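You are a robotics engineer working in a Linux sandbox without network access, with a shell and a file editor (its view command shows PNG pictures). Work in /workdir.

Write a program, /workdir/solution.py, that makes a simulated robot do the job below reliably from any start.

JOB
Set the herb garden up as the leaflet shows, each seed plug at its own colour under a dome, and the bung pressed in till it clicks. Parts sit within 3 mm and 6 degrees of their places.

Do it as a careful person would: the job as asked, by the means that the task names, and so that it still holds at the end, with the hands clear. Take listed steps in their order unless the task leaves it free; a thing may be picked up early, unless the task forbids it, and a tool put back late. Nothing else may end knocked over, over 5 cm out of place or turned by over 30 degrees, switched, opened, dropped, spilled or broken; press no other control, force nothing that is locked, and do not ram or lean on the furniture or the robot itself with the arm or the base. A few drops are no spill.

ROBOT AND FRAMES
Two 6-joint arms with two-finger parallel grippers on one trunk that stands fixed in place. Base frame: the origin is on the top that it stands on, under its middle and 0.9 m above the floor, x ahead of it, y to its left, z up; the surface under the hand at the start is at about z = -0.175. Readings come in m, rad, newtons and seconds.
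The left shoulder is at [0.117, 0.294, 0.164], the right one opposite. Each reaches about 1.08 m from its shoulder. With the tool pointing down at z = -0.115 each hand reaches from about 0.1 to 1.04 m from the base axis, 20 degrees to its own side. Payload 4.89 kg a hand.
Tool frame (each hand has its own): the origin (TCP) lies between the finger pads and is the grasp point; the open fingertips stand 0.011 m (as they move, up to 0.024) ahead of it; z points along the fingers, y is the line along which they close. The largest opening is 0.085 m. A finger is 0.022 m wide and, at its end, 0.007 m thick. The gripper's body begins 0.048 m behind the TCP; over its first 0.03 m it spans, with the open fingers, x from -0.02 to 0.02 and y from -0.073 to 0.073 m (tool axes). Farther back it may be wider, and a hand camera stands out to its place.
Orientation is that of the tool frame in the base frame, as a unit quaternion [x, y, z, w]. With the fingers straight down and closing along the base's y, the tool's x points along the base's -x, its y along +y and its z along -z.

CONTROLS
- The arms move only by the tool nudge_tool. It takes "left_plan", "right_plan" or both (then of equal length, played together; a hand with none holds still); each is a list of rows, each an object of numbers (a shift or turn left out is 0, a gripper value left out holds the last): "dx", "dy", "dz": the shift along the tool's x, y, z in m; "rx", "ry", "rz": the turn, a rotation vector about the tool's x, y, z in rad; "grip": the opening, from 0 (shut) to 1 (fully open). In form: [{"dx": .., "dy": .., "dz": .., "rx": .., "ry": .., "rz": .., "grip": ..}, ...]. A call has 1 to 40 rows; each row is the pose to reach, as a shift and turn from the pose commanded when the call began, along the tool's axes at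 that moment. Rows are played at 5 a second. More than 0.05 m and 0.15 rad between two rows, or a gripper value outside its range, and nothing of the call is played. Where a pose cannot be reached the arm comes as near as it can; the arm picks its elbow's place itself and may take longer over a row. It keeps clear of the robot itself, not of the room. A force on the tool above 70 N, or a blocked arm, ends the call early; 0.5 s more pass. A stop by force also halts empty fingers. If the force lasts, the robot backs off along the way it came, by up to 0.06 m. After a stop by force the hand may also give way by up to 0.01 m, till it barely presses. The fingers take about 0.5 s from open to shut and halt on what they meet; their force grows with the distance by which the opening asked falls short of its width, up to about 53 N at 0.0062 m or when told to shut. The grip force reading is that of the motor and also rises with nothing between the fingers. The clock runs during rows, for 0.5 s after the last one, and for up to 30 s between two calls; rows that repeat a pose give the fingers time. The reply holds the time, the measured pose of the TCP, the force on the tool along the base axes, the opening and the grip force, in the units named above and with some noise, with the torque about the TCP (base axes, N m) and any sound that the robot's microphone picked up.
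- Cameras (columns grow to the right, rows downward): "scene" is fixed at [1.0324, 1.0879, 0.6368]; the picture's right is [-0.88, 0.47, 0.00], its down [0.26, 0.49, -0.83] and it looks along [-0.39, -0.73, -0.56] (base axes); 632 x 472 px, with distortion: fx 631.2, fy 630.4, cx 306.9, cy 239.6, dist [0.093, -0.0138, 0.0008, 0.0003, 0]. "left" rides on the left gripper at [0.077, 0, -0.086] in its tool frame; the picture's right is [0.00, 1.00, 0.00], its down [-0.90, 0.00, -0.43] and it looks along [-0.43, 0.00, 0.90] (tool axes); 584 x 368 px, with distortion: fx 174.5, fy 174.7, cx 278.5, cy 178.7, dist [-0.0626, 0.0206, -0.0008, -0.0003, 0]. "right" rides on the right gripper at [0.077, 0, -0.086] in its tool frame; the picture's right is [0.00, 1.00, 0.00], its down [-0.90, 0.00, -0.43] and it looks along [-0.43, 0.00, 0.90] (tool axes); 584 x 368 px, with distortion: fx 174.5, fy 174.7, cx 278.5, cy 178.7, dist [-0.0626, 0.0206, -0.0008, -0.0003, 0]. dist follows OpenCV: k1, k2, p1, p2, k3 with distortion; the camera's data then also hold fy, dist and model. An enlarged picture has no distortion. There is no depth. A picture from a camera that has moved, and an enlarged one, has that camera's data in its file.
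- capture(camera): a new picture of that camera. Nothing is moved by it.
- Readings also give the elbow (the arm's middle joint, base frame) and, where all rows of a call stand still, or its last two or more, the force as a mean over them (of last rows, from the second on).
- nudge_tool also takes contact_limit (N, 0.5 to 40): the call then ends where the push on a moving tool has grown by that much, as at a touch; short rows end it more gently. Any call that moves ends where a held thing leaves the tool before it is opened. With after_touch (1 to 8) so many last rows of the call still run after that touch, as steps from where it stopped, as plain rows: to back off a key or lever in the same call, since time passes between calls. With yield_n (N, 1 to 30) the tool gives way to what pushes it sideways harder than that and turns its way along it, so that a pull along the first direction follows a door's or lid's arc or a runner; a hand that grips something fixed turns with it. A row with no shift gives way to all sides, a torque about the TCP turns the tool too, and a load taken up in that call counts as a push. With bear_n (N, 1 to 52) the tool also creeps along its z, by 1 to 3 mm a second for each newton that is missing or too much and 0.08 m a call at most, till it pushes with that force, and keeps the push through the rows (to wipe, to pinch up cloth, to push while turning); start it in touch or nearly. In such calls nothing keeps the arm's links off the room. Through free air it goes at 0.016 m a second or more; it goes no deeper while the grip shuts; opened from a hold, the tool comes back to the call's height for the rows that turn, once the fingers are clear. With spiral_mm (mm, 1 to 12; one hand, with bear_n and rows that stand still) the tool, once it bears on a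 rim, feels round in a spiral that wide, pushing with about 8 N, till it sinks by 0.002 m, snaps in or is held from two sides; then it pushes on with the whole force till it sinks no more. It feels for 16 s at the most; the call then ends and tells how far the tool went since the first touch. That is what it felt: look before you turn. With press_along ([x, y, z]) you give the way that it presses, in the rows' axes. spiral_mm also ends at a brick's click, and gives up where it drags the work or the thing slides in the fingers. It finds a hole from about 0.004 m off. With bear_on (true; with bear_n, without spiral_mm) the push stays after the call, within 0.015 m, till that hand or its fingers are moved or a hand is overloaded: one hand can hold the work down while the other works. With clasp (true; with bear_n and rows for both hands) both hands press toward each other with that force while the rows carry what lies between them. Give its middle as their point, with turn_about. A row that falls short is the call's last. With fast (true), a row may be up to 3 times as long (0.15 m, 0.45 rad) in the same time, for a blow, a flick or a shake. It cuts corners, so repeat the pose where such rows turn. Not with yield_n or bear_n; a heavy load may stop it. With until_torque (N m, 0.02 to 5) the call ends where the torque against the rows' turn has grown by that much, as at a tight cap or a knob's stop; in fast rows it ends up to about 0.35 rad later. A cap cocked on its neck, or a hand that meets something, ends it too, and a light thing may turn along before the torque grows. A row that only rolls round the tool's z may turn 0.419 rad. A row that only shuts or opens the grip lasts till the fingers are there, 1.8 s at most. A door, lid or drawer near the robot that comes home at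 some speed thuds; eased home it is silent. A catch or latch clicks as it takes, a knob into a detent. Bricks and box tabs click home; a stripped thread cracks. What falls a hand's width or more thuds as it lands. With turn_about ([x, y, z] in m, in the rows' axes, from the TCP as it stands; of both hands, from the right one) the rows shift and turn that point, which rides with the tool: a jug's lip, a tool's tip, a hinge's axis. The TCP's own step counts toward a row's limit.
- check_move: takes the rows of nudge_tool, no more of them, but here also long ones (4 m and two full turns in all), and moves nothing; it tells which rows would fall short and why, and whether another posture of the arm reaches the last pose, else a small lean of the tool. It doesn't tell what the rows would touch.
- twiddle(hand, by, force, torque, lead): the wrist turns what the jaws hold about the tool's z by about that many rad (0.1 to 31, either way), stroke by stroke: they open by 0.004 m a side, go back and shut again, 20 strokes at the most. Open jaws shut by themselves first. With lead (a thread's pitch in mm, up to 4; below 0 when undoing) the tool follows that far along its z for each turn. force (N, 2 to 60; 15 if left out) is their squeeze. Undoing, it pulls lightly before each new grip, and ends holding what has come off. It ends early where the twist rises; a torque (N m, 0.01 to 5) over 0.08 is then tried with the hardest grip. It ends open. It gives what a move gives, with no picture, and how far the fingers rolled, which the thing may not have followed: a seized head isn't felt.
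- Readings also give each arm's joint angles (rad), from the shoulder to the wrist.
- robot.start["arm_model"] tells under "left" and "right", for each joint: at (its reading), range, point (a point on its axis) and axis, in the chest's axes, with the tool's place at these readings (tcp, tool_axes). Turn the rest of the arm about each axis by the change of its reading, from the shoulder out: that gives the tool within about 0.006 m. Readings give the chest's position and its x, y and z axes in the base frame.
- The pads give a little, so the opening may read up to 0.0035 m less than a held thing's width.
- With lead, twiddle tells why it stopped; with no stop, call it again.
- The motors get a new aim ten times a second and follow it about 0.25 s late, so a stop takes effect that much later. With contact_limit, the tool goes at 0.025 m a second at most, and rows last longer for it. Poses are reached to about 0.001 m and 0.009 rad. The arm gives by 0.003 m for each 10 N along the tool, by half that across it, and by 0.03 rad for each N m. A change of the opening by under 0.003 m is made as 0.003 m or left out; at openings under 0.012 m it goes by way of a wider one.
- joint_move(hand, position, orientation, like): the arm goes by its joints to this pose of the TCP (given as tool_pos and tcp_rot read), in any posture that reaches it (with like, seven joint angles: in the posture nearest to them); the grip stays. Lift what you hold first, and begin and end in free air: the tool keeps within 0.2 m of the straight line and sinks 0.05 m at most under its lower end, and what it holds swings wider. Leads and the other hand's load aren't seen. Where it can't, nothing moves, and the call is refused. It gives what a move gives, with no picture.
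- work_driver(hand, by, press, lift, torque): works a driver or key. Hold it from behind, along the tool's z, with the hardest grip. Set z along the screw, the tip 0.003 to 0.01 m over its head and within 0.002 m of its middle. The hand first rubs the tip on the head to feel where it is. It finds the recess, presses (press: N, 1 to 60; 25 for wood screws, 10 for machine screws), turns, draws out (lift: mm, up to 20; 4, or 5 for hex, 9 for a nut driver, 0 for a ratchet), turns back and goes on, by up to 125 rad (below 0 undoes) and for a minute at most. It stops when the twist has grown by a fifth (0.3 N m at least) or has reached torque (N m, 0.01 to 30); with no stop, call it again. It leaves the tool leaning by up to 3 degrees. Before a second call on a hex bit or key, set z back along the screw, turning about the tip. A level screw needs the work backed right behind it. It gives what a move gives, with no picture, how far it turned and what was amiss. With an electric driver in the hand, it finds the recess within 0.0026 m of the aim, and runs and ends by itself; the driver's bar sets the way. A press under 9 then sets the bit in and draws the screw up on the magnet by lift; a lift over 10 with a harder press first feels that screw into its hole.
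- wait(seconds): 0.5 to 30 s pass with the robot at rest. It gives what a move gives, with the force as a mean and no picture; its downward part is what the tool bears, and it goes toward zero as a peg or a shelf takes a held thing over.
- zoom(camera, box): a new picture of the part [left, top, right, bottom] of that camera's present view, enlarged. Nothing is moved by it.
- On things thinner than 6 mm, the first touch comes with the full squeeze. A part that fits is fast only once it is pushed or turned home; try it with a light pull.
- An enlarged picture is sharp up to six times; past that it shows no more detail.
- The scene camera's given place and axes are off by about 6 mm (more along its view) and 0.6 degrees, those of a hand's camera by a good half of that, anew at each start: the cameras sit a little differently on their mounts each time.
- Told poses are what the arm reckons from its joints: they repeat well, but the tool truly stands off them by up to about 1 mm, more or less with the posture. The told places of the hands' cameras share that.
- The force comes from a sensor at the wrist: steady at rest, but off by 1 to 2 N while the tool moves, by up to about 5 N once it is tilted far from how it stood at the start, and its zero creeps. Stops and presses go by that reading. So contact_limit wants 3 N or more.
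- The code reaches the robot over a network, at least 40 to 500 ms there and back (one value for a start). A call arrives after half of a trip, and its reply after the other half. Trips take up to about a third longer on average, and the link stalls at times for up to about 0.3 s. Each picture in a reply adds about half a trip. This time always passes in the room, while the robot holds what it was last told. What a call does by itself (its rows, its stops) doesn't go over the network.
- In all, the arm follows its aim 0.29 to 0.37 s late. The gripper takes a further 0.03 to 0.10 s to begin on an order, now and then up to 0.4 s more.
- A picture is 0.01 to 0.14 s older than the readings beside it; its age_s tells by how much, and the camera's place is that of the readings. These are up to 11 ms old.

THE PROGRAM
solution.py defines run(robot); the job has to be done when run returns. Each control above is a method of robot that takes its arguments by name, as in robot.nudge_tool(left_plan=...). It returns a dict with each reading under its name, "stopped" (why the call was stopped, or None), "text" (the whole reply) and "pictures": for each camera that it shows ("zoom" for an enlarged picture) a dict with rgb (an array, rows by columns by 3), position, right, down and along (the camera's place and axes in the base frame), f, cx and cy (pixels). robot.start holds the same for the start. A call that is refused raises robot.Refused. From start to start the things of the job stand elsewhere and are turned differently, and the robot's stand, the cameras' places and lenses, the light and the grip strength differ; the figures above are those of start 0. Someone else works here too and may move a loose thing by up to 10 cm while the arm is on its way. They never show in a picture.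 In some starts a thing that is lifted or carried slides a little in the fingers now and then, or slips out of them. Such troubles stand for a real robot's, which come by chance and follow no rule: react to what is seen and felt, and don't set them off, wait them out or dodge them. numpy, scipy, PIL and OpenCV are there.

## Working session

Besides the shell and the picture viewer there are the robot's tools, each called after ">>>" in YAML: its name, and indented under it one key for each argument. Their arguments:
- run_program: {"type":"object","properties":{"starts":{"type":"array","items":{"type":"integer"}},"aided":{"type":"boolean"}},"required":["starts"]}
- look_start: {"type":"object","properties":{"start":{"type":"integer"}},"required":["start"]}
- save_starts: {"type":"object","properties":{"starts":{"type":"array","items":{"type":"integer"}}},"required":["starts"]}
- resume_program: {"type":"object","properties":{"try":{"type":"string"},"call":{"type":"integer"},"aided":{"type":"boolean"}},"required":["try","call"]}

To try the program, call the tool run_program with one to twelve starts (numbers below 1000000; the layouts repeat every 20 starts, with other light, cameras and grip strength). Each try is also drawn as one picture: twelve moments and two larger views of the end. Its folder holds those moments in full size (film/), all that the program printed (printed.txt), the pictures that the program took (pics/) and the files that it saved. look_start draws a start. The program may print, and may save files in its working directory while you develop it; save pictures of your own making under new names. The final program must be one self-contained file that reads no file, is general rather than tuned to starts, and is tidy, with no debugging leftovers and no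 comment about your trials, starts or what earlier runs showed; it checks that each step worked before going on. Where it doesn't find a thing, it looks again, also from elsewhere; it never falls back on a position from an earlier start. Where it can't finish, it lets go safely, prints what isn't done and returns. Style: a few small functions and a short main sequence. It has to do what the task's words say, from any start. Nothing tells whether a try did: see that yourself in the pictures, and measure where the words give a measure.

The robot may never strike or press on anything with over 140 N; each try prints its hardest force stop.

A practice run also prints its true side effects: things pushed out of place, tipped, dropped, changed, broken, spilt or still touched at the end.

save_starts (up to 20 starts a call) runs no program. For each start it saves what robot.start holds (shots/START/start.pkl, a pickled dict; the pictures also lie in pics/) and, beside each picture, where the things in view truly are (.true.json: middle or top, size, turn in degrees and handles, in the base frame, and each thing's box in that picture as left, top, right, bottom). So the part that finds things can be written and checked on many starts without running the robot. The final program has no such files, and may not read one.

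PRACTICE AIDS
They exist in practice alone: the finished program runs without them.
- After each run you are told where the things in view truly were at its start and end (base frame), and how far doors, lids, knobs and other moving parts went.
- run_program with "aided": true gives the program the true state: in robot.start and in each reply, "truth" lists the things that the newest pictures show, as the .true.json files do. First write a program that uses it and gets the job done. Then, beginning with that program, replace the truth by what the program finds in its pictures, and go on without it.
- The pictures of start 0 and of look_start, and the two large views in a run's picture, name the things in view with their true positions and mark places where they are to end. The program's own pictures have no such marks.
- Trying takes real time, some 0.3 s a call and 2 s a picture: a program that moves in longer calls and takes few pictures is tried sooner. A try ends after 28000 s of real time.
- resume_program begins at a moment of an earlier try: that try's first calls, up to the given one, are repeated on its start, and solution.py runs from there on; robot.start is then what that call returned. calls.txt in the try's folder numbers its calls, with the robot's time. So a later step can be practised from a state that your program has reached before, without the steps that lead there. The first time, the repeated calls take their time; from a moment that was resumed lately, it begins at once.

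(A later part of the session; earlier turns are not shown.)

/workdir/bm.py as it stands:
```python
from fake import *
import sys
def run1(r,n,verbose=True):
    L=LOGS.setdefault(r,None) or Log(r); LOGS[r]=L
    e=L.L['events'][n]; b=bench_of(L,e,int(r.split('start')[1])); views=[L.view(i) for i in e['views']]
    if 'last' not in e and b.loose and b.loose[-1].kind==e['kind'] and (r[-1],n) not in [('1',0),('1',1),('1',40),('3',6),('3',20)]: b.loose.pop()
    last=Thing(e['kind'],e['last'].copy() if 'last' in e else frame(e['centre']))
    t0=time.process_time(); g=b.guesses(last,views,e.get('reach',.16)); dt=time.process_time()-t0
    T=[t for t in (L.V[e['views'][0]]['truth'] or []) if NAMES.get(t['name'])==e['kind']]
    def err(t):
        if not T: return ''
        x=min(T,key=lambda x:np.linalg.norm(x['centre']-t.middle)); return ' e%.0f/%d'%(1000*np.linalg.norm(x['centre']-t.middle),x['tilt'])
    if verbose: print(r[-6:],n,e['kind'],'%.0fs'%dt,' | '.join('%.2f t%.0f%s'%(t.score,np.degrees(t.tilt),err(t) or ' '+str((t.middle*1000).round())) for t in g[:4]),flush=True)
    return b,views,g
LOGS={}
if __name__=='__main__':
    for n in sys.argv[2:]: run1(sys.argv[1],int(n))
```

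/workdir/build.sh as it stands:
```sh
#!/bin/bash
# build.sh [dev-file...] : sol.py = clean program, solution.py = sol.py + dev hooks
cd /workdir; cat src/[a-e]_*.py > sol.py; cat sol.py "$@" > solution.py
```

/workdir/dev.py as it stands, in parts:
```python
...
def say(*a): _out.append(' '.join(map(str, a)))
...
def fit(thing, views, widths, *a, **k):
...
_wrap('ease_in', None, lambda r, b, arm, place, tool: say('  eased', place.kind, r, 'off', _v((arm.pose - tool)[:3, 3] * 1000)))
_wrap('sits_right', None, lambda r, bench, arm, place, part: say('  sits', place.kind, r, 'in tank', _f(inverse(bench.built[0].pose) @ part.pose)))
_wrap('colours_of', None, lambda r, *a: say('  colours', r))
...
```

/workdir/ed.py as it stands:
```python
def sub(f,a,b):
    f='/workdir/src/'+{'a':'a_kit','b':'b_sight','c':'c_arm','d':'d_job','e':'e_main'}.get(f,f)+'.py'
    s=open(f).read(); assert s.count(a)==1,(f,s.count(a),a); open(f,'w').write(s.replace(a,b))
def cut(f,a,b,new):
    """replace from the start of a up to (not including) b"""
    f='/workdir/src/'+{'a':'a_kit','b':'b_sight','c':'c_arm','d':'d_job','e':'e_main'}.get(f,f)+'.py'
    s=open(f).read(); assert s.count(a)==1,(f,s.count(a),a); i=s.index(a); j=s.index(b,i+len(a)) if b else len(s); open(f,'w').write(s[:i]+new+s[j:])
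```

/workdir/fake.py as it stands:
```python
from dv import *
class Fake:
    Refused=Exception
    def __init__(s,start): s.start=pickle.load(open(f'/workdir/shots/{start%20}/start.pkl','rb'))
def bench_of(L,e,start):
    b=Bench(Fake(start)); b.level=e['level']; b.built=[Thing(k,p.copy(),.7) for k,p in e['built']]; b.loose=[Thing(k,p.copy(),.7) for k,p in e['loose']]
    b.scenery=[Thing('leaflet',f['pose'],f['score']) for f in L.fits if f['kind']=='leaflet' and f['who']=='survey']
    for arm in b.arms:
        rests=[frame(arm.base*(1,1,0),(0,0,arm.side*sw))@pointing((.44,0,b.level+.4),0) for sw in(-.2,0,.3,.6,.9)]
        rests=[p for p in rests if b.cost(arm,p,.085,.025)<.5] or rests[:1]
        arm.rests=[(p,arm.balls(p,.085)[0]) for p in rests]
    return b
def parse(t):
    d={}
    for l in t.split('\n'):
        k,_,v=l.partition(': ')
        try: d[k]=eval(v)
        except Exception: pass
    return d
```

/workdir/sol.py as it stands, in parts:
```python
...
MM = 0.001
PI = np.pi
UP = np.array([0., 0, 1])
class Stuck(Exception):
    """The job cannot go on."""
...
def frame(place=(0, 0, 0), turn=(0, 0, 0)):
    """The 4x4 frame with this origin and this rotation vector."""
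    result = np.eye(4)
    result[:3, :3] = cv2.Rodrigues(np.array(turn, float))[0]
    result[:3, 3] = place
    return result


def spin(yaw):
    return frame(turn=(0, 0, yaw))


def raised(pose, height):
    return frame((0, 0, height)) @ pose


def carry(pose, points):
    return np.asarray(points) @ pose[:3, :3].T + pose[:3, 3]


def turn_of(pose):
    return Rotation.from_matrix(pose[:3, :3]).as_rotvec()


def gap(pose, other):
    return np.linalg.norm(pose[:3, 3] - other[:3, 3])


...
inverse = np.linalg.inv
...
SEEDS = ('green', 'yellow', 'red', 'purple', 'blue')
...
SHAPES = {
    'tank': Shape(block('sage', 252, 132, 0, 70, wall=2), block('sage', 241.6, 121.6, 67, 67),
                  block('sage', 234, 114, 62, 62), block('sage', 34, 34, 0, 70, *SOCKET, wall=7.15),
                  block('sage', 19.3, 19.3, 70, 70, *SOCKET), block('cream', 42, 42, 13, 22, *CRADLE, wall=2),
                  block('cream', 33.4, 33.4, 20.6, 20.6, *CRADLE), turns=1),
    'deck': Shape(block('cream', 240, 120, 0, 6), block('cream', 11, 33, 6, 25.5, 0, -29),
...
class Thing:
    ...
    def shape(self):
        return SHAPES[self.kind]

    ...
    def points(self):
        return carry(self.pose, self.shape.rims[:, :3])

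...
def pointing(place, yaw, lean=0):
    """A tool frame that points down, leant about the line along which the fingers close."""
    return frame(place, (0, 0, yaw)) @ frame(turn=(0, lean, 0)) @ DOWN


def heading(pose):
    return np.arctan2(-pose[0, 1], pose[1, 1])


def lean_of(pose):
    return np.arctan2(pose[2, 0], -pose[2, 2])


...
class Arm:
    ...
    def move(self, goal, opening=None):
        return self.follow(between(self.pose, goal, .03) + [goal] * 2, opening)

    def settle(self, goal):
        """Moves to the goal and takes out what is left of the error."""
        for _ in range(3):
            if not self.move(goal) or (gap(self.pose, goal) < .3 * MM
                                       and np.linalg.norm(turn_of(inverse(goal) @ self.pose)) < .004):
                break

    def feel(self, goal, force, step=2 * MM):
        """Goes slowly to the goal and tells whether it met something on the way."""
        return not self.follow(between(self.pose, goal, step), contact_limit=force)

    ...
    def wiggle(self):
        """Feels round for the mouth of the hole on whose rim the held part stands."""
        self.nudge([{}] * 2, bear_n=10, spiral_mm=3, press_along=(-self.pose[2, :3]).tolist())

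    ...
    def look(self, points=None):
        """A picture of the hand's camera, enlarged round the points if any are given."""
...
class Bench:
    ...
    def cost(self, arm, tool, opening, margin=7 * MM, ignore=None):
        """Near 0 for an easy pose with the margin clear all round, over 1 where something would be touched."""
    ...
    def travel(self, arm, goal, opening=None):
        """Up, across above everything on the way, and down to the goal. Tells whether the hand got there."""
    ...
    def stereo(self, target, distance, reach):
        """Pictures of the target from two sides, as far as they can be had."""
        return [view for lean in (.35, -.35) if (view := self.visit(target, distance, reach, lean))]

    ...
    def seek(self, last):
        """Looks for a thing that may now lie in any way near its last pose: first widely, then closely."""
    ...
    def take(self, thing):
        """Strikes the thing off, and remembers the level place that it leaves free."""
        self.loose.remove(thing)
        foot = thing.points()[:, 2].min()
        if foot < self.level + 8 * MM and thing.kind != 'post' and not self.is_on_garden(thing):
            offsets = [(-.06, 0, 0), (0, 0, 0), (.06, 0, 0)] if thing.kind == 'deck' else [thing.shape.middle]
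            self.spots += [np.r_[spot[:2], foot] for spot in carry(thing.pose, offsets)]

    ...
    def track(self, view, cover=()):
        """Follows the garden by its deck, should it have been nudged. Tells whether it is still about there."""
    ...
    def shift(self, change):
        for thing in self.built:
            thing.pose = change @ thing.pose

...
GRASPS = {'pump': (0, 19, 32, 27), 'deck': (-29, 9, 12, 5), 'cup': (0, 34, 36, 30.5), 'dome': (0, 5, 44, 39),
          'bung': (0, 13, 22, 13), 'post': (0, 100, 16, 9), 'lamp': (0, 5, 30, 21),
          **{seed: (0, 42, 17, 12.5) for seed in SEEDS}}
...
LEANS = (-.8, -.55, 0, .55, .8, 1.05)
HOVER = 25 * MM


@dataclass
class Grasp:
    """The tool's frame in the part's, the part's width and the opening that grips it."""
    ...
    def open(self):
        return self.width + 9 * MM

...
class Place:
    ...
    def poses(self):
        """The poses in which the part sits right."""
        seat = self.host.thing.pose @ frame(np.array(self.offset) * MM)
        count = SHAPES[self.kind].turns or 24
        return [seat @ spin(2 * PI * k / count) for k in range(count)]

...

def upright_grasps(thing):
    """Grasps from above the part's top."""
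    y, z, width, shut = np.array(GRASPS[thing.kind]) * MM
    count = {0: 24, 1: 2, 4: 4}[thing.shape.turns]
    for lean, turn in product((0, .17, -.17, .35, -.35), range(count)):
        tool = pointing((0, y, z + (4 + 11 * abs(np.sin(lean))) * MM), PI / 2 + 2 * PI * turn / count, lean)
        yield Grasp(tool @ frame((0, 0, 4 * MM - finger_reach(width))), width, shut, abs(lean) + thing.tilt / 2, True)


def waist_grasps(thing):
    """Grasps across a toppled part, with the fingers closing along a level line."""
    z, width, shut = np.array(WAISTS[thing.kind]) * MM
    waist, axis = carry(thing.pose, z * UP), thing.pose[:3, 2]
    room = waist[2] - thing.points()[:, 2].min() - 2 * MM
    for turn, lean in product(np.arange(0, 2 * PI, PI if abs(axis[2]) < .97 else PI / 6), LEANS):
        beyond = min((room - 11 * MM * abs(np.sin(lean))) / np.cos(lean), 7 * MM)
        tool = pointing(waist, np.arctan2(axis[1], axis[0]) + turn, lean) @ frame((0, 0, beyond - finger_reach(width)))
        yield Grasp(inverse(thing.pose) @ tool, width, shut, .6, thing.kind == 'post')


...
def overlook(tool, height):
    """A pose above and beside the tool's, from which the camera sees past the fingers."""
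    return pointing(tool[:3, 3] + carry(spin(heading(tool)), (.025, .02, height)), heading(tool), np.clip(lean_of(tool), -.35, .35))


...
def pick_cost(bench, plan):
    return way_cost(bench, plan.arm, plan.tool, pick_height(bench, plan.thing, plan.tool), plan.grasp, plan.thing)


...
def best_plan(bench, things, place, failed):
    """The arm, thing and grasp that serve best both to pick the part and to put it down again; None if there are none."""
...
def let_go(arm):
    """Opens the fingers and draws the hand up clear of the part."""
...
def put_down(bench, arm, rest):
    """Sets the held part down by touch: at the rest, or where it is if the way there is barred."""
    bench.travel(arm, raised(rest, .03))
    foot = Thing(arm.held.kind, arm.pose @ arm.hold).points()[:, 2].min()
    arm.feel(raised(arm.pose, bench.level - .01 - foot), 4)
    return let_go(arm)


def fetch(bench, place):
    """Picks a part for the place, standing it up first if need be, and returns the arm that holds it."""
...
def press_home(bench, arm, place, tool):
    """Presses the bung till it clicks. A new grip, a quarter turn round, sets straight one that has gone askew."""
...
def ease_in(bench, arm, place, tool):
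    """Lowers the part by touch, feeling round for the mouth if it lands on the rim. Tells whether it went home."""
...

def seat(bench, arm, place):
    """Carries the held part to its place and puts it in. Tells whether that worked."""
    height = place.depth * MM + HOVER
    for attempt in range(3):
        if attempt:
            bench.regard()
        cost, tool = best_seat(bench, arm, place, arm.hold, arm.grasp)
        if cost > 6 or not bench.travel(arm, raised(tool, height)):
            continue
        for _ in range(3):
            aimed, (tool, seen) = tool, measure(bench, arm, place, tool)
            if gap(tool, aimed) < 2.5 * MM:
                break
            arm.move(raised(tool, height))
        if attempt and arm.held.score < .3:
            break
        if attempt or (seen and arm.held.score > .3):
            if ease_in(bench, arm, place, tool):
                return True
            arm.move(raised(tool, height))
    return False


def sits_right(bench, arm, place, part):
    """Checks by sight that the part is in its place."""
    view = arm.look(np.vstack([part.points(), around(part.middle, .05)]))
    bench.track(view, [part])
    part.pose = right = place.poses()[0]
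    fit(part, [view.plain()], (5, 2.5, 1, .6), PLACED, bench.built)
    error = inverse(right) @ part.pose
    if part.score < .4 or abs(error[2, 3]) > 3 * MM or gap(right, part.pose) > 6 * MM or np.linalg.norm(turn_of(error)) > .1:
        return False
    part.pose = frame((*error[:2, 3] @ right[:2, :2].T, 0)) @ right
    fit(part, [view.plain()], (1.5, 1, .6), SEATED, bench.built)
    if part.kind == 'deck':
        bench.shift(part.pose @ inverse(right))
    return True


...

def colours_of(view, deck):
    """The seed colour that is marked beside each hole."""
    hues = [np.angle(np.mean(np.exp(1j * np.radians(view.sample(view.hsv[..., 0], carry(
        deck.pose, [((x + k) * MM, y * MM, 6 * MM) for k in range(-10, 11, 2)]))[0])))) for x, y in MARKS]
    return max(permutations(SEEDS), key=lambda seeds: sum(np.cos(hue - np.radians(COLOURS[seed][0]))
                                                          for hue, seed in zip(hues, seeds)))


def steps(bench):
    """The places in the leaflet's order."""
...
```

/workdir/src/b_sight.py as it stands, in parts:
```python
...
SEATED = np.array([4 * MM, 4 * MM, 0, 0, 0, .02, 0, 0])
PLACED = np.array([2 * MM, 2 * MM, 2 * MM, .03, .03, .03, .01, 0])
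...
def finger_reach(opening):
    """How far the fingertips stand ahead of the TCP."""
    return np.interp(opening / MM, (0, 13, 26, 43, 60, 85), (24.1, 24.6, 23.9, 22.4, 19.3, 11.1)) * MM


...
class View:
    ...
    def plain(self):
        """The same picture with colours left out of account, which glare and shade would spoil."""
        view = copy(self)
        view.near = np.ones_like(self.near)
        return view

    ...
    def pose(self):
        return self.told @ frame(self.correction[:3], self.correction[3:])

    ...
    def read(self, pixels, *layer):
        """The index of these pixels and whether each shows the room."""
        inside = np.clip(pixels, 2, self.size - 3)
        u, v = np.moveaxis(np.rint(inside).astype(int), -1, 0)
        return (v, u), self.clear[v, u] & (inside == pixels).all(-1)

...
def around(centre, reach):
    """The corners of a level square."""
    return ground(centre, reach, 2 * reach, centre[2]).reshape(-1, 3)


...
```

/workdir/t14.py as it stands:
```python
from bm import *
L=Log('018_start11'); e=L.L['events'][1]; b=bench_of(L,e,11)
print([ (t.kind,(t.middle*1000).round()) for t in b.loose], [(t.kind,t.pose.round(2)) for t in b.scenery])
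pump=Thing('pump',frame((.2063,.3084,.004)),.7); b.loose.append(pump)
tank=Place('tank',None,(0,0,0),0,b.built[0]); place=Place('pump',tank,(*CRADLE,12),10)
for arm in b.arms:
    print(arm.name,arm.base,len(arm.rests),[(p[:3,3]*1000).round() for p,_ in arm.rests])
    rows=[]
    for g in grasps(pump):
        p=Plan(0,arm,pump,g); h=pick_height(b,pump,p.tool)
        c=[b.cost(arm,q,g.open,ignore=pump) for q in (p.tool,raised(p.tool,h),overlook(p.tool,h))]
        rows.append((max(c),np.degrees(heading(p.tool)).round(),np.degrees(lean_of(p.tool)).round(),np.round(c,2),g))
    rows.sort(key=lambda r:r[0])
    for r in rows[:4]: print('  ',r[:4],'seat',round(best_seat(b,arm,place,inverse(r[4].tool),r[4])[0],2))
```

View /workdir/v/a.png

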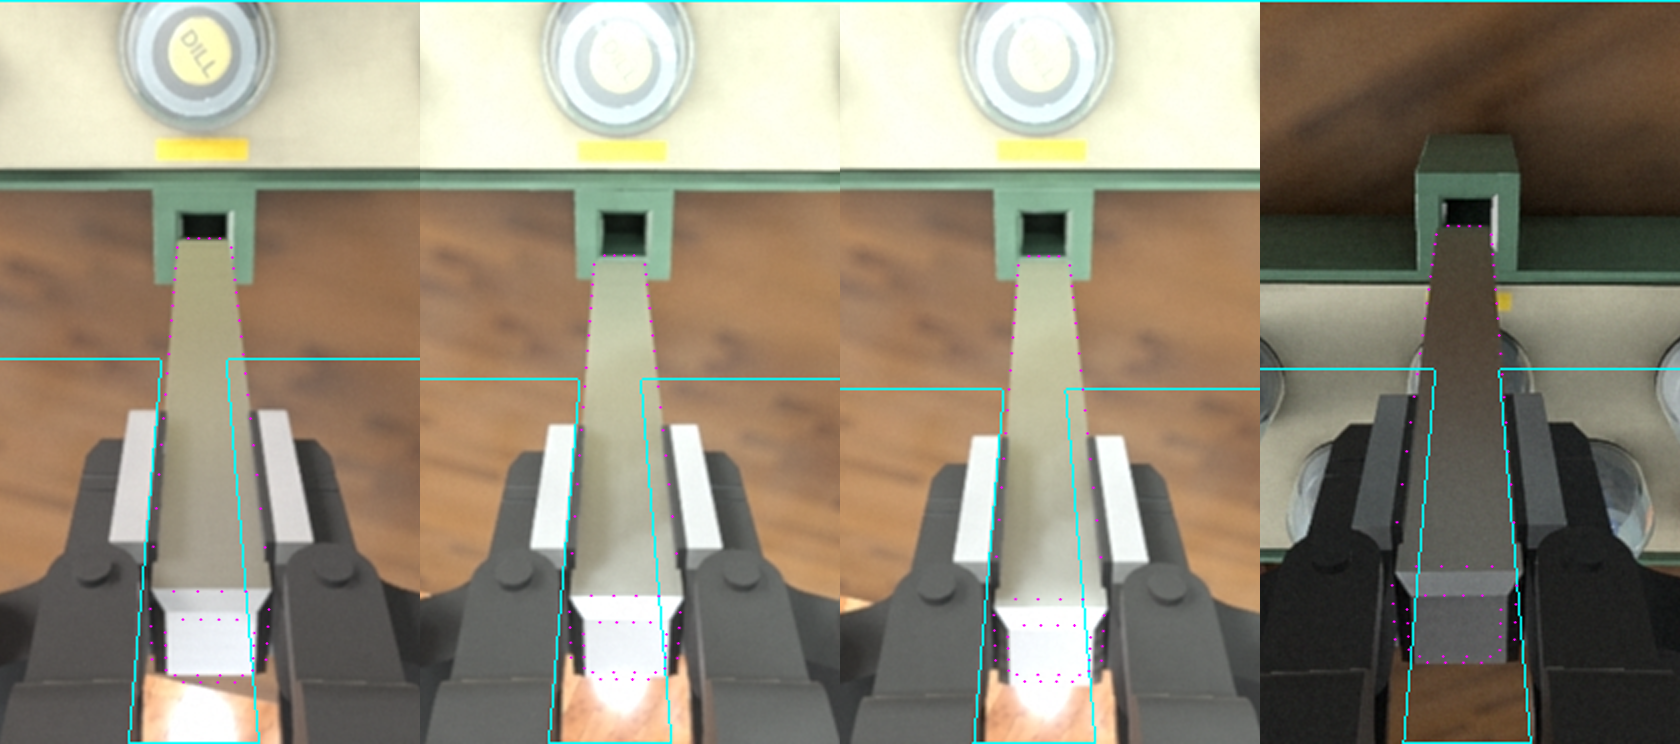

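```bash
cd /workdir && for r in 015_start0 015_start2 018_start17; do grep 'contact_limit=5' runs/$r/dev.txt | grep -v touch | cut -c1-140; grep eased runs/$r/dev.txt | tr '\n' ';' | sed 's/  eased//g; s/ off//g; s/True//g'; echo; done; cat exp.py; grep -v 'fit ' runs/019_start5/dev.txt | sed "s/'hardest press.*//" | cut -c1-150 | tail -70
```

```text
  #58 t166 right contact_limit=5 [522.9 -14.5 -123.4] F [0.9 1.2 4.7] open 32.0 29.0  
 pump  [-0.0 0.6 -1.3]; deck  [0.4 0.0 -0.3]; cup  [-0.0 -0.2 0.1]; cup  [0.4 0.1 0.3]; cup  [0.3 0.0 -0.6]; cup  [0.6 -0.4 0.8]; cup  [0.6 0.1 0.1]; green  [0.4 0.1 -0.4]; yellow  [0.4 -0.3 -0.4]; red  [-0.2 -0.4 -0.7]; purple  [0.2 -0.2 0.4]; blue  [0.3 0.1 0.3]; dome  [0.6 -0.0 -1.4]; dome  [0.0 -0.1 -0.8]; dome  [-0.1 0.1 -1.4]; dome  [0.1 -0.3 -1.0]; dome  [0.0 0.0 -1.3]; bung  [-0.2 -0.2 0.3]; post  [0.1 0.3 -0.1]; lamp  [-0.7 -0.2 -0.5];
 pump  [0.7 -0.3 -1.1]; deck  [0.1 -0.1 -0.4]; cup  [0.0 0.3 -0.2]; cup  [0.2 -0.3 -0.1]; cup  [0.4 -0.2 -0.3]; cup  [0.1 -0.1 0.2]; cup  [-0.3 -0.2 0.6]; green  [0.6 -0.2 0.4]; yellow  [0.3 0.4 0.7]; red  [0.6 0.3 0.9]; purple  [0.3 -0.5 1.5]; blue  [0.5 -0.2 0.2]; dome  [-1.1 -1.3 -1.1]; dome  [0.7 0.3 -0.6]; dome  [0.2 -0.3 -0.3]; dome  [0.5 -0.1 -0.7]; dome  [0.1 0.2 -0.8]; bung  [-0.9 -0.9 -1.5]; post  [0.2 0.1 0.3]; lamp  [-0.3 0.0 0.0];
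  #550 t1295 right contact_limit=5 [634.4 176.1 20.0] F [0.4 -0.5 -1.1] open 30.0 47.4  
  #588 t1409 left contact_limit=5 [632.4 175.0 18.0] F [-0.4 -0.2 -0.3] open 30.0 42.6  
  #623 t1513 left contact_limit=5 [633.3 174.5 19.7] F [-0.9 -0.2 -0.4] open 30.0 47.3  
  #675 t1669 left contact_limit=5 [632.7 174.8 19.1] F [-1.0 -0.2 -0.4] open 30.0 46.9  
 pump  [1.2 1.7 -1.3]; deck  [-0.1 -0.1 1.2]; cup  [0.5 0.2 1.0]; cup  [0.0 0.6 0.8]; cup  [-0.5 0.6 0.5]; cup  [0.3 -0.4 0.8]; cup  [-0.2 -0.1 0.8]; green  [0.8 -0.4 -0.6]; yellow  [-0.4 0.9 0.6]; red  [0.2 0.1 -0.3]; purple  [0.4 -0.2 1.2]; blue  [0.5 0.3 0.8]; dome  [0.5 -0.2 -0.5]; dome  [-2.5 -2.2 -0.2]; dome  [1.0 -0.6 -0.9]; dome  [0.1 1.0 -0.8]; dome  [-0.3 0.4 -0.3]; bung  [-0.7 0.1 0.4]; post False [-0.8 2.4 25.5]; post False [-2.6 0.0 22.3]; post  [-2.1 0.4 -0.2]; lamp False [-0.1 -1.7 5.8]; lamp False [-0.1 -2.1 9.2]; lamp  [-0.2 0.8 -4.1]; lamp  [-0.8 0.0 -4.6]; lamp  [0.1 -0.6 -4.3]; lamp  [0.1 -0.2 -3.9];

_steps = steps
def steps(bench):
    for place in _steps(bench):
        if place.kind in ('deck', 'post', 'lamp'): yield place
_ease = ease_in
def ease_in(bench, arm, place, tool):
    A = bench.built[0].pose[1, 3] < -.03
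    def rel(): return _v(carry(inverse(tool), arm.pose[:3, 3]) * (1000, 1000, -1000)) + ' rot ' + _v(np.degrees(turn_of(inverse(tool) @ arm.pose))) + ' T ' + str(arm.readings[arm.name + '_wrist_torque']) + ' F ' + _v(arm.force)
    if place.kind == 'post' and A:
        for dx, dy in ((1, 0), (-1, 0), (2, 0), (-2, 0), (0, 2), (0, -2), (3, 0), (-3, 0), (0, 3), (0, -3), (4.5, 0), (-4.5, 0)):
            t = tool @ frame((dx * MM, dy * MM, 0)); arm.settle(raised(t, .029)); s = ''
            for f in (5, 14):
                hit = arm.feel(raised(t, .012), f); s += ' | %d N: %s' % (f, rel().split(' rot')[0])
                if not hit: break
            arm.settle(raised(t, .029))
            p = Thing('post', arm.pose @ arm.hold); v = arm.look(np.vstack([p.points(), around(p.pose[:3, 3], .045)])); q = p.pose
            fit(p, [v.plain()], (8, 4, 2, 1, .6, .4), IN_HAND, pivot=arm.pose @ frame((0, 0, .015)))
            say('EXP', dx, dy, s, 'slid', _v((inverse(arm.pose) @ p.pose - arm.hold)[:3, 3] * 1000))
    if place.kind == 'lamp':
        part = tool @ arm.hold
        t = part @ frame(turn=(.09, 0, 0)) @ inverse(arm.hold)
        arm.settle(raised(t, .026)); say('EXP above', rel()); arm.feel(raised(t, -.004), 5); say('EXP jam', rel())
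        if A:
            for k in range(3):
                r = arm.nudge([{}] * 10, bear_n=12, yield_n=2); say('EXP yield', rel(), r['stopped'])
            return True
        lamp, arm.held = arm.held, None
        arm.grip(arm.grasp.open); top = raised(tool, .024); arm.move(raised(top, .03)); arm.grip(0)
        arm.look(); arm.feel(raised(top, -.008), 5); say('EXP top', rel()); arm.feel(raised(top, -.008), 25); say('EXP pressed', rel())
        arm.move(raised(top, .01)); arm.grip(arm.grasp.open); arm.move(tool); arm.grip(arm.grasp.shut); arm.held = lamp
        return True
    return _ease(bench, arm, place, tool)
  #103 t254 right contact_limit=5 [597.6 17.3 15.6] F [0.0 0.2 -0.1] open 16.1 29.0 touch 
  #104 t256 right contact_limit=14 [596.1 17.2 5.9] F [2.9 0.0 0.6] open 16.1 29.8  
EXP 2 0  | 5 N: [1.0 -0.0 22.4] | 14 N: [2.4 -0.4 12.6] slid [-2.7 -0.0 -0.1]
  #111 t266 right contact_limit=5 [601.4 16.7 18.7] F [0.0 0.3 0.3] open 16.1 29.6 touch 
  #112 t267 right contact_limit=14 [600.7 17.1 18.6] F [-0.4 0.6 0.1] open 16.1 29.7 touch 
EXP -2 0  | 5 N: [-2.9 0.0 25.5] | 14 N: [-2.1 0.3 25.4] slid [-2.3 0.4 0.4]
  #120 t278 right contact_limit=5 [598.9 18.4 16.4] F [-0.3 0.3 0.4] open 16.1 29.5 touch 
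  #121 t280 right contact_limit=14 [598.4 18.9 5.8] F [-2.4 -2.6 0.7] open 16.1 30.7  
EXP 0 2  | 5 N: [-0.1 1.3 23.2] | 14 N: [0.4 1.7 12.5] slid [-1.5 -0.1 -0.0]
  #129 t290 right contact_limit=5 [597.9 16.2 15.3] F [-0.5 1.7 -0.9] open 16.1 29.6 touch 
  #130 t292 right contact_limit=14 [597.9 16.0 6.6] F [-1.3 3.7 1.4] open 16.1 29.7  
EXP 0 -2  | 5 N: [0.5 -1.1 22.1] | 14 N: [0.4 -1.3 13.4] slid [-0.7 0.7 0.6]
  #138 t304 right contact_limit=5 [596.8 17.3 15.5] F [0.5 0.2 0.0] open 16.1 29.2 touch 
  #139 t306 right contact_limit=14 [595.3 17.1 6.1] F [3.4 0.4 0.8] open 16.1 29.7  
EXP 3 0  | 5 N: [1.8 -0.2 22.2] | 14 N: [3.2 -0.6 12.8] slid [-3.2 0.3 0.2]
  #147 t316 right contact_limit=5 [601.6 16.9 18.6] F [-0.4 -0.1 0.7] open 16.1 29.6 touch 
  #148 t318 right contact_limit=14 [601.9 17.2 18.6] F [0.1 0.3 0.8] open 16.1 29.6 touch 
EXP -3 0  | 5 N: [-3.0 0.2 25.4] | 14 N: [-3.3 0.6 25.4] slid [-3.4 0.1 -0.1]
  #156 t329 right contact_limit=5 [598.9 19.5 16.9] F [-0.6 -0.1 0.4] open 16.1 29.5 touch 
  #157 t331 right contact_limit=14 [598.9 20.0 5.5] F [-2.1 -3.9 1.4] open 16.1 29.7  
EXP 0 3  | 5 N: [0.1 2.3 23.7] | 14 N: [0.1 2.8 12.2] slid [0.2 -0.3 0.4]
  #165 t342 right contact_limit=5 [598.5 15.3 15.6] F [-0.1 0.5 -0.4] open 16.1 29.5 touch 
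  #166 t344 right contact_limit=14 [598.0 14.7 5.1] F [0.8 3.8 0.9] open 16.1 29.5  
EXP 0 -3  | 5 N: [-0.2 -1.9 22.4] | 14 N: [0.1 -2.6 11.9] slid [0.5 0.4 0.5]
  #174 t354 right contact_limit=5 [594.4 18.3 18.6] F [-0.1 -0.1 0.7] open 16.1 29.1 touch 
  #175 t356 right contact_limit=14 [594.8 18.2 18.5] F [-0.3 -0.1 0.7] open 16.1 29.7 touch 
EXP 4.5 0  | 5 N: [4.3 0.4 25.3] | 14 N: [3.9 0.4 25.2] slid [-0.1 0.2 0.5]
  #183 t367 right contact_limit=5 [602.5 17.0 17.3] F [-0.4 0.3 0.1] open 16.1 29.5 touch 
  #184 t369 right contact_limit=14 [602.5 15.8 5.8] F [-3.6 0.6 0.8] open 16.1 29.2  
EXP -4.5 0  | 5 N: [-3.9 0.5 24.1] | 14 N: [-4.1 -0.7 12.6] slid [2.9 0.2 -0.3]
  #189 t374 right contact_limit=8 [598.1 16.7 21.7] F [0.2 0.1 -0.7] open 16.1 29.3  
  #193 t381 right contact_limit=5 [598.9 17.2 15.7] F [0.7 -0.1 -0.3] open 16.1 29.8 touch 
  #194 t400 right bear_n=10 spiral_mm=3 [598.2 19.1 -7.0] F [0.3 -4.0 8.2] open 16.1 29.9  !! {'the right tool went since the first touch': [-0.0006, 
  eased post True off [-0.3 1.9 -0.2]
  #195 t402 right  [598.1 19.0 -7.0] F [-0.1 -0.2 0.0] open 24.7 0.1  
  sits post True in tank (-0.0 83.0 45.0) y-0 t0.0
== lamp (0, 0, 125) cpu 90 call 198
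  plan cost 0.25 right (504.5 -350.9 -173.7) y92 t0.0 tool [504.5 -350.9 -145.2] y2 l0 of 1 
  #204 t422 right contact_limit=4 [505.8 -349.5 -143.6] F [-0.4 -0.1 0.2] open 38.7 0.2  
  #205 t423 right  [506.0 -349.6 -143.6] F [0.0 -0.1 0.0] open 29.9 42.4  
EXP above [-2.7 -0.2 25.4] rot [0.1 5.2 -0.1] T [0.02, 0.07, 0.0] F [0.5 0.3 -1.3]
  #212 t438 right contact_limit=5 [598.4 14.5 31.6] F [0.1 -0.2 0.0] open 29.9 42.3 touch 
EXP jam [-2.5 0.2 8.5] rot [-0.0 5.1 -0.1] T [0.02, 0.06, 0.0] F [0.1 -0.2 0.0]
  #213 t441 right bear_n=12 yield_n=2 [599.0 15.2 30.5] F [0.1 -1.3 9.5] open 29.9 42.2  
EXP yield [-1.7 0.7 7.4] rot [0.2 4.1 -0.3] T [-0.05, 0.14, 0.05] F [0.1 -1.3 9.5] None
  #214 t444 right bear_n=12 yield_n=2 [598.6 15.4 29.2] F [0.3 -2.4 9.6] open 29.9 42.4  
EXP yield [-1.6 0.3 6.1] rot [-0.1 3.4 -0.3] T [-0.15, 0.15, 0.03] F [0.3 -2.4 9.6] None
  #215 t446 right bear_n=12 yield_n=2 [598.9 15.4 28.7] F [0.0 -3.0 9.7] open 29.9 41.9  
EXP yield [-1.6 0.5 5.6] rot [-0.1 3.2 -0.3] T [-0.26, 0.15, 0.03] F [0.0 -3.0 9.7] None
  #216 t448 right  [599.0 15.1 28.4] F [0.7 -0.3 -0.6] open 39.5 0.1  
  sits lamp False in tank (-1.0 82.2 171.1) y-0 t1.1
  SEEK 0 lamp [38, 39] [590.8 -30.2 9.5] t6 0.48 | [491.9 -170.0 -89.4] t4 0.16
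    CLOSE 1 lamp [40, 41] [590.2 -29.8 9.4] t7 0.53 | [561.5 -69.1 -106.4] t4 0.17
  plan cost 0.62 right (597.8 13.1 1.7) y-10 t7.1 tool [597.1 9.6 30.1] y80 l-7 of 1 
  #235 t508 right contact_limit=4 [596.6 9.3 29.6] F [1.0 0.0 -0.1] open 39.5 0.0  
  #236 t510 right  [596.6 9.3 29.7] F [0.9 0.1 0.4] open 29.9 43.4  
  #240 t519 right  [491.7 -333.0 222.7] F [0.7 0.2 -1.6] open 29.9 43.5  
EXP above [4.0 -0.1 26.3] rot [0.3 -5.0 0.2] T [0.05, 0.07, 0.0] F [0.5 0.1 -1.7]
  #252 t549 right contact_limit=5 [598.7 15.1 28.1] F [0.6 0.1 -1.2] open 29.9 44.2 touch 
EXP jam [2.3 -0.2 4.7] rot [0.2 -5.1 -0.3] T [0.06, 0.1, 0.0] F [0.6 0.1 -1.2]
  #253 t552 right bear_n=12 yield_n=2 [599.5 15.9 23.7] F [-0.2 -1.4 11.2] open 29.9 43.6  
EXP yield [1.3 -0.8 0.3] rot [-0.3 -4.2 -0.3] T [-0.16, 0.28, 0.0] F [-0.2 -1.4 11.2] None
  #254 t554 right bear_n=12 yield_n=2 [599.5 15.9 23.7] F [-0.4 -1.4 11.2] open 29.9 44.0  
EXP yield [1.3 -0.8 0.3] rot [-0.2 -4.1 -0.3] T [-0.17, 0.21, 0.0] F [-0.4 -1.4 11.2] None
  #255 t557 right bear_n=12 yield_n=2 [599.5 15.9 23.7] F [-0.6 -1.2 10.9] open 29.9 43.9  
EXP yield [1.3 -0.8 0.3] rot [-0.2 -4.1 -0.3] T [-0.2, 0.19, 0.0] F [-0.6 -1.2 10.9] None
  #256 t560 right  [599.4 15.8 23.7] F [0.5 -0.2 -0.4] open 39.5 0.0  
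  sits lamp True in tank (0.4 79.1 170.0) y-1 t0.1
  #261 t570 right  [491.6 -333.0 223.3] F [0.3 0.2 -0.8] open 39.5 0.0  
END t 576 tank (584.5 -64.6 -175.2) y-10 t0.0
```

```bash
cd /workdir && python - <<'E'
from ed import *
cut('e',"def ease_in(bench, arm, place, tool):","def seat(bench",'''def ease_in(bench, arm, place, tool):
    """Lowers the part by touch, feeling round for the mouth if it lands on the rim. Tells whether it went in."""
    def is_within(height):
        return arm.pose[2, 3] < tool[2, 3] + height * MM

    arm.clicked = False
    above, below = raised(tool, (place.depth + 4) * MM), raised(tool, -8 * MM)
    if arm.feel(above, 8, 5 * MM):
        return False
    arm.settle(above)
    if not arm.feel(below, 5):
        return False
    if place.kind == 'bung':
        press_home(bench, arm, place, tool)
        return True
    enough = 11 if place.kind in TAMPED else 2.5
    if place.kind in TAMPED and not is_within(2.5):
        arm.feel(below, 15)
    if not is_within(enough):
        arm.wiggle()
    return is_within(enough)


''')
cut('e',"def sits_right(bench","def colours_of(",'''def tamp(bench, arm, place):
    """Presses a part home with the shut fingers."""
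    top = carry(place.poses()[0], (SHAPES[place.kind].rims[:, 2].max() + finger_reach(0)) * UP)
    turn = min(np.arange(-2, 3) * PI / 4,
               key=lambda turn: bench.cost(arm, pointing(top, heading(arm.pose) + turn), 0) + abs(turn) / 10)
    tool = pointing(top, heading(arm.pose) + turn)
    if bench.travel(arm, raised(tool, .035), 0):
        arm.feel(raised(tool, -8 * MM), 18, 3 * MM)
        arm.move(raised(tool, .035))
        arm.move(overlook(tool, .05), .04)


def sits_right(bench, views, place, part):
    """Whether the pictures show the part in its place."""
    for view in views:
        bench.track(view, [part])
    views = [view.plain() for view in views]
    part.pose = right = place.poses()[0]
    fit(part, views, (5, 2.5, 1, .6), PLACED, bench.built)
    error = inverse(right) @ part.pose
    if (part.score < (.27 if part.kind == 'lamp' else .4) or abs(error[2, 3]) > 3 * MM
            or gap(right, part.pose) > 6 * MM or np.linalg.norm(turn_of(error)) > .1):
        return False
    part.pose = frame((*error[:2, 3] @ right[:2, :2].T, 0)) @ right
    fit(part, views, (1.5, 1, .6), SEATED, bench.built)
    if part.kind == 'deck':
        bench.shift(part.pose @ inverse(right))
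    return True


def sits_right_from_two_sides(bench, place, part):
    bench.built.append(part)
    views = bench.stereo(part.middle, .18 + part.shape.span, part.shape.span + .04)
    bench.built.remove(part)
    return bool(views) and sits_right(bench, views, place, part)


def finish(bench, arm, place):
    """Lets go of a part that has gone in and checks it. Tells whether it sits right; if not, it is looked for."""
    part = let_go(arm)
    if part.kind in TAMPED:
        tamp(bench, arm, place)
    view = arm.look(np.vstack([part.points(), around(part.middle, .05)]))
    if sits_right(bench, [view], place, part) or sits_right_from_two_sides(bench, place, part):
        place.thing = part
        bench.built.append(part)
        return True
    bench.seek(part)
    return False


def mend(bench, place):
    """Makes sure that a part is still in its place, and puts it back if it is not."""
    bench.built.remove(place.thing)
    if sits_right_from_two_sides(bench, place, place.thing):
        bench.built.append(place.thing)
    else:
        bench.seek(place.thing)
        assemble(bench, place)


def assemble(bench, place):
    """Fetches a part, seats it and checks it. One that falls or sits badly is looked for and taken again."""
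    for attempt in range(6):
        if attempt and place.kind == 'lamp':
            mend(bench, place.host)
        try:
            arm = fetch(bench, place)
            if not seat(bench, arm, place):
                bench.seek(put_down(bench, arm, arm.origin))
            elif finish(bench, arm, place):
                return
        except Slipped as slip:
            any(map(bench.seek, slip.args))
    raise Stuck(f'the {place.kind} does not sit right')


''')
sub('e',"HOVER = 25 * MM\n","HOVER = 25 * MM\nTAMPED = ('post', 'lamp')   # square parts, which may stick part of the way in\n")
import re
s=open('dev.py').read()
s=s.replace("lambda r, bench, arm, place, part: say('  sits'","lambda r, bench, views, place, part: say('  sits'")
open('dev.py','w').write(s)
E
./build.sh; ls shots/11/pics; python - <<'E'
import cv2,numpy as np
a=[cv2.imread(f'/workdir/shots/11/pics/000_{k}.png') for k in('scene','left')]
cv2.imwrite('/workdir/v/a.png',np.vstack([cv2.resize(a[0],(1264,944),interpolation=cv2.INTER_CUBIC)]))
E
python t14.py; python -c "
import json
for t in json.load(open('/workdir/shots/11/pics/000_scene.true.json'))['things']: print(t['name'],t['centre'],t.get('yaw'))"
```

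```text
000_left.json
000_left.png
000_left.true.json
000_right.json
000_right.png
000_right.true.json
000_scene.json
000_scene.png
000_scene.true.json
[('deck', array([414., 401.,  14.])), ('dome', array([ 225., -109.,   18.])), ('post', array([593.,  97.,  78.])), ('post', array([270., 306.,  77.])), ('lamp', array([290., 440.,  17.])), ('yellow', array([ 446., -172.,   31.])), ('cup', array([ 448., -108.,   25.])), ('cup', array([ 299., -109.,   25.])), ('cup', array([ 447., -237.,   25.])), ('cup', array([ 373., -301.,   25.])), ('cup', array([ 373., -172.,   24.])), ('dome', array([ 299., -237.,   20.])), ('dome', array([ 374., -109.,   20.])), ('dome', array([ 226., -300.,   20.])), ('dome', array([ 447., -300.,   21.])), ('green', array([ 373., -237.,   31.])), ('red', array([ 303., -297.,   32.])), ('blue', array([ 271., -181.,   31.]))] [('leaflet', array([[ 0.  ,  0.51, -0.86,  0.5 ],
       [-1.  ,  0.  , -0.  , -0.1 ],
       [ 0.  ,  0.86,  0.51,  0.  ],
       [ 0.  ,  0.  ,  0.  ,  1.  ]]))]
left [0.0601 0.4201 0.164 ] 3 [array([491., 333., 401.]), array([500., 420., 401.]), array([480., 550., 401.])]
   (np.float64(3.442302688789976), np.float64(-45.0), np.float64(20.0), array([3.44, 0.55, 1.69])) seat 0.0
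   (np.float64(3.844315381988922), np.float64(-30.0), np.float64(20.0), array([3.84, 0.01, 0.34])) seat 0.0
   (np.float64(3.9393922906793097), np.float64(150.0), np.float64(-20.0), array([3.94, 0.1 , 0.11])) seat 0.0
   (np.float64(4.9133295336312335), np.float64(-15.0), np.float64(20.0), array([4.91, 0.  , 0.1 ])) seat 0.0
right [ 0.0601 -0.4199  0.164 ] 5 [array([ 491., -332.,  401.]), array([ 500., -420.,  401.]), array([ 480., -550.,  401.]), array([ 423., -668.,  401.]), array([ 334., -765.,  401.])]
   (np.float64(3.4166929544834583), np.float64(-150.0), np.float64(-20.0), array([3.42, 0.07, 2.03])) seat 0.01
   (np.float64(3.9902891846604245), np.float64(-150.0), np.float64(-10.0), array([3.99, 1.92, 3.34])) seat 0.01
   (np.float64(4.18553147208056), np.float64(-165.0), np.float64(-10.0), array([4.19, 1.21, 4.  ])) seat 0.01
   (np.float64(4.278682831939028), np.float64(-135.0), np.float64(-10.0), array([4.28, 2.9 , 3.71])) seat 0.01
herb garden tank [0.253, 0.08, 0.035] 15.0
little water pump [0.206, 0.308, 0.026] -92.0
planting deck [0.412, 0.4, 0.017] -92.0
black net cup [0.446, -0.109, 0.025] -90.0
basil seed plug [0.372, -0.237, 0.031] -90.0
clear sprouting dome [0.446, -0.301, 0.021] -90.0
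black net cup [0.446, -0.237, 0.025] -90.0
clear sprouting dome [0.372, -0.109, 0.021] -90.0
black net cup [0.372, -0.173, 0.025] -90.0
dill seed plug [0.446, -0.173, 0.031] -90.0
clear sprouting dome [0.298, -0.237, 0.021] -90.0
black net cup [0.372, -0.301, 0.025] -90.0
mint seed plug [0.27, -0.181, 0.031] -34.0
clear sprouting dome [0.224, -0.109, 0.021] -90.0
black net cup [0.298, -0.109, 0.025] -90.0
thyme seed plug [0.298, -0.301, 0.031] -90.0
```

View /workdir/v/a.png

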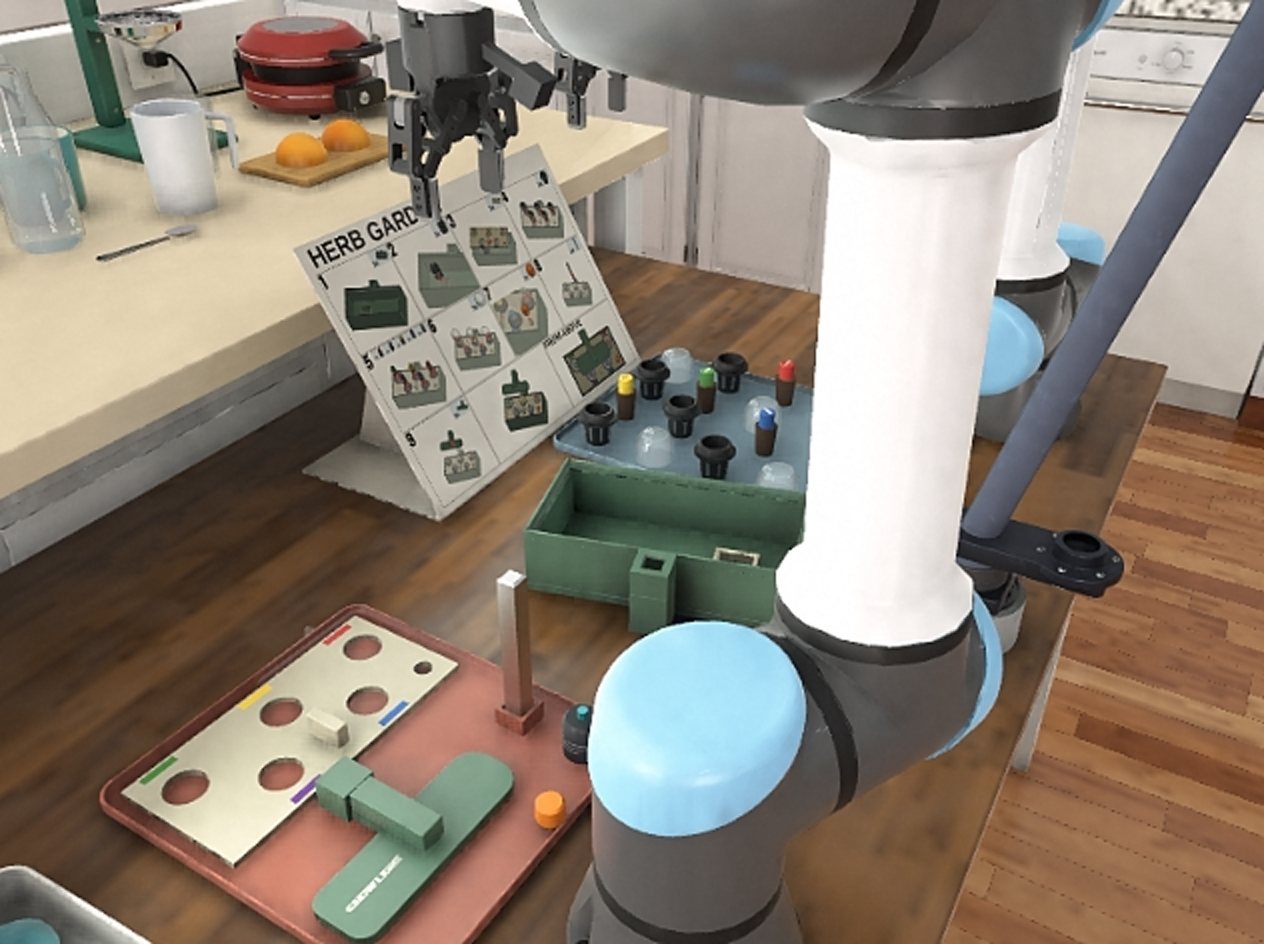

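```bash
cd /workdir && python - <<'E'
from ed import *
cut('e',"def upright_grasps(thing):","def waist_grasps",'''def upright_grasps(thing):
    """Grasps from above the part's top. The steeply leant ones only serve to draw a round part out of a tight corner."""
    y, z, width, shut = np.array(GRASPS[thing.kind]) * MM
    count = {0: 24, 1: 2, 4: 4}[thing.shape.turns]
    for lean, turn in product((0, .17, -.17, .35, -.35, .55, -.55, .8, -.8), range(count)):
        tool = pointing((0, y, z + (4 + 11 * abs(np.sin(lean))) * MM), PI / 2 + 2 * PI * turn / count, lean)
        yield Grasp(tool @ frame((0, 0, 4 * MM - finger_reach(width))), width, shut, abs(lean) + thing.tilt / 2,
                    abs(lean) < .4 or thing.shape.turns > 0)


''')
E
./build.sh; cat > t14.py <<'E'
from bm import *
import sol
L=Log('018_start11'); e=L.L['events'][1]; b=bench_of(L,e,11)
p=Fake(11).start['pictures']['scene']
def ray(u,v,z):
    d=np.array(p['along'])+np.array(p['right'])*(u-p['cx'])/p['f']+np.array(p['down'])*(v-p['cy'])/p['f']; o=np.array(p['position']); return o+d*(z-o[2])/d[2]
print(ray(549/2,808/2,.018),ray(583/2,712/2,.047),ray(512/2,578/2,.15))
b.loose=[t for t in b.loose if not(t.kind=='post' and t.pose[0,3]>.5)]
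b.loose+=[Thing('pump',frame((.2063,.3084,.004)),.7),Thing('bung',frame((.207,.372,.004)),.7),Thing('purple',frame((.059,-.157,0)),.7),Thing('dome',frame((.224,-.173,.004)),.7)]
b.spots=[carry(b.built[0].pose@spin(k*PI/4),(.2,0,0)) for k in range(8)]
def dry(b):
    b.survey=lambda: b.built[0]; b.regard=lambda: None; sol.colours_of=lambda *a: SEEDS
    for place in sol.steps(b):
        for _ in range(2):
            things=[t for t in b.loose if t.kind==place.kind]; t0=time.process_time()
            plan=best_plan(b,things,place,[]) if things else None
            if plan is None: print(place.kind,'NO PLAN',len(things)); t=things[0] if things else Thing(place.kind,np.eye(4)); break
            t=plan.thing
            print(place.kind,'cost %.2f'%plan.cost,plan.arm.name,(plan.tool[:3,3]*1000).round(),'y%.0f l%.0f'%(np.degrees(heading(plan.tool)),np.degrees(lean_of(plan.tool))),'pick %.2f'%pick_cost(b,plan),'' if plan.rest is None else 'REST %s'%(plan.rest[:3,3]*1000).round(),'%.1f s'%(time.process_time()-t0))
            if plan.rest is None: break
            b.take(t); t.pose=plan.rest@inverse(plan.grasp.tool); b.loose.append(t)
        if t in b.loose: b.take(t)
        t.pose=place.poses()[0]; place.thing=t; b.built.append(t)
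dry(b)
E
python t14.py
```

```text
[0.18754081 0.37803254 0.018     ] [0.20199396 0.30693992 0.047     ] [0.26425179 0.30398277 0.15      ]
pump cost 0.86 left [206. 295.  48.] y-90 l46 pick 0.02 REST [215. 247.  45.] 1.3 s
pump cost 0.41 left [210. 252.  46.] y-45 l20 pick 0.01  1.0 s
deck cost 0.03 left [385. 402.  35.] y-3 l0 pick 0.01  0.1 s
cup NO PLAN 5
cup cost 0.04 right [ 373. -301.   62.] y-0 l0 pick 0.00  4.7 s
cup cost 0.06 right [ 447. -237.   61.] y-0 l0 pick 0.00  3.7 s
cup cost 0.08 right [ 373. -172.   60.] y15 l0 pick 0.00  2.5 s
cup cost 0.09 right [ 299. -109.   61.] y30 l0 pick 0.00  1.4 s
green cost 0.20 left [ 373. -237.   70.] y-60 l0 pick 0.00  7.0 s
yellow cost 0.07 right [ 446. -172.   70.] y15 l0 pick 0.00  1.4 s
red cost 0.04 right [ 303. -297.   71.] y-0 l0 pick 0.00  1.2 s
purple cost 0.27 right [  61. -155.   68.] y45 l10 pick 0.07  1.4 s
blue cost 0.07 right [ 271. -181.   70.] y30 l0 pick 0.00  1.3 s
dome NO PLAN 6
dome cost 0.04 right [ 447. -300.   32.] y-0 l0 pick 0.00  5.3 s
dome cost 0.06 right [ 299. -237.   31.] y15 l0 pick 0.00  4.0 s
dome cost 0.09 right [ 374. -109.   32.] y30 l0 pick 0.00  3.1 s
dome cost 0.18 left [ 224. -173.   31.] y-60 l0 pick 0.00  2.0 s
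bung cost 0.82 left [221. 376.  43.] y15 l46 pick 0.01 REST [426. 341.  40.] 4.3 s
bung cost 0.03 left [411. 341.  38.] y15 l-0 pick 0.00  1.3 s
post cost 0.21 left [273. 306. 130.] y-3 l10 pick 0.00  0.2 s
lamp cost 0.19 left [335. 438.  34.] y-3 l10 pick 0.01  0.1 s
```

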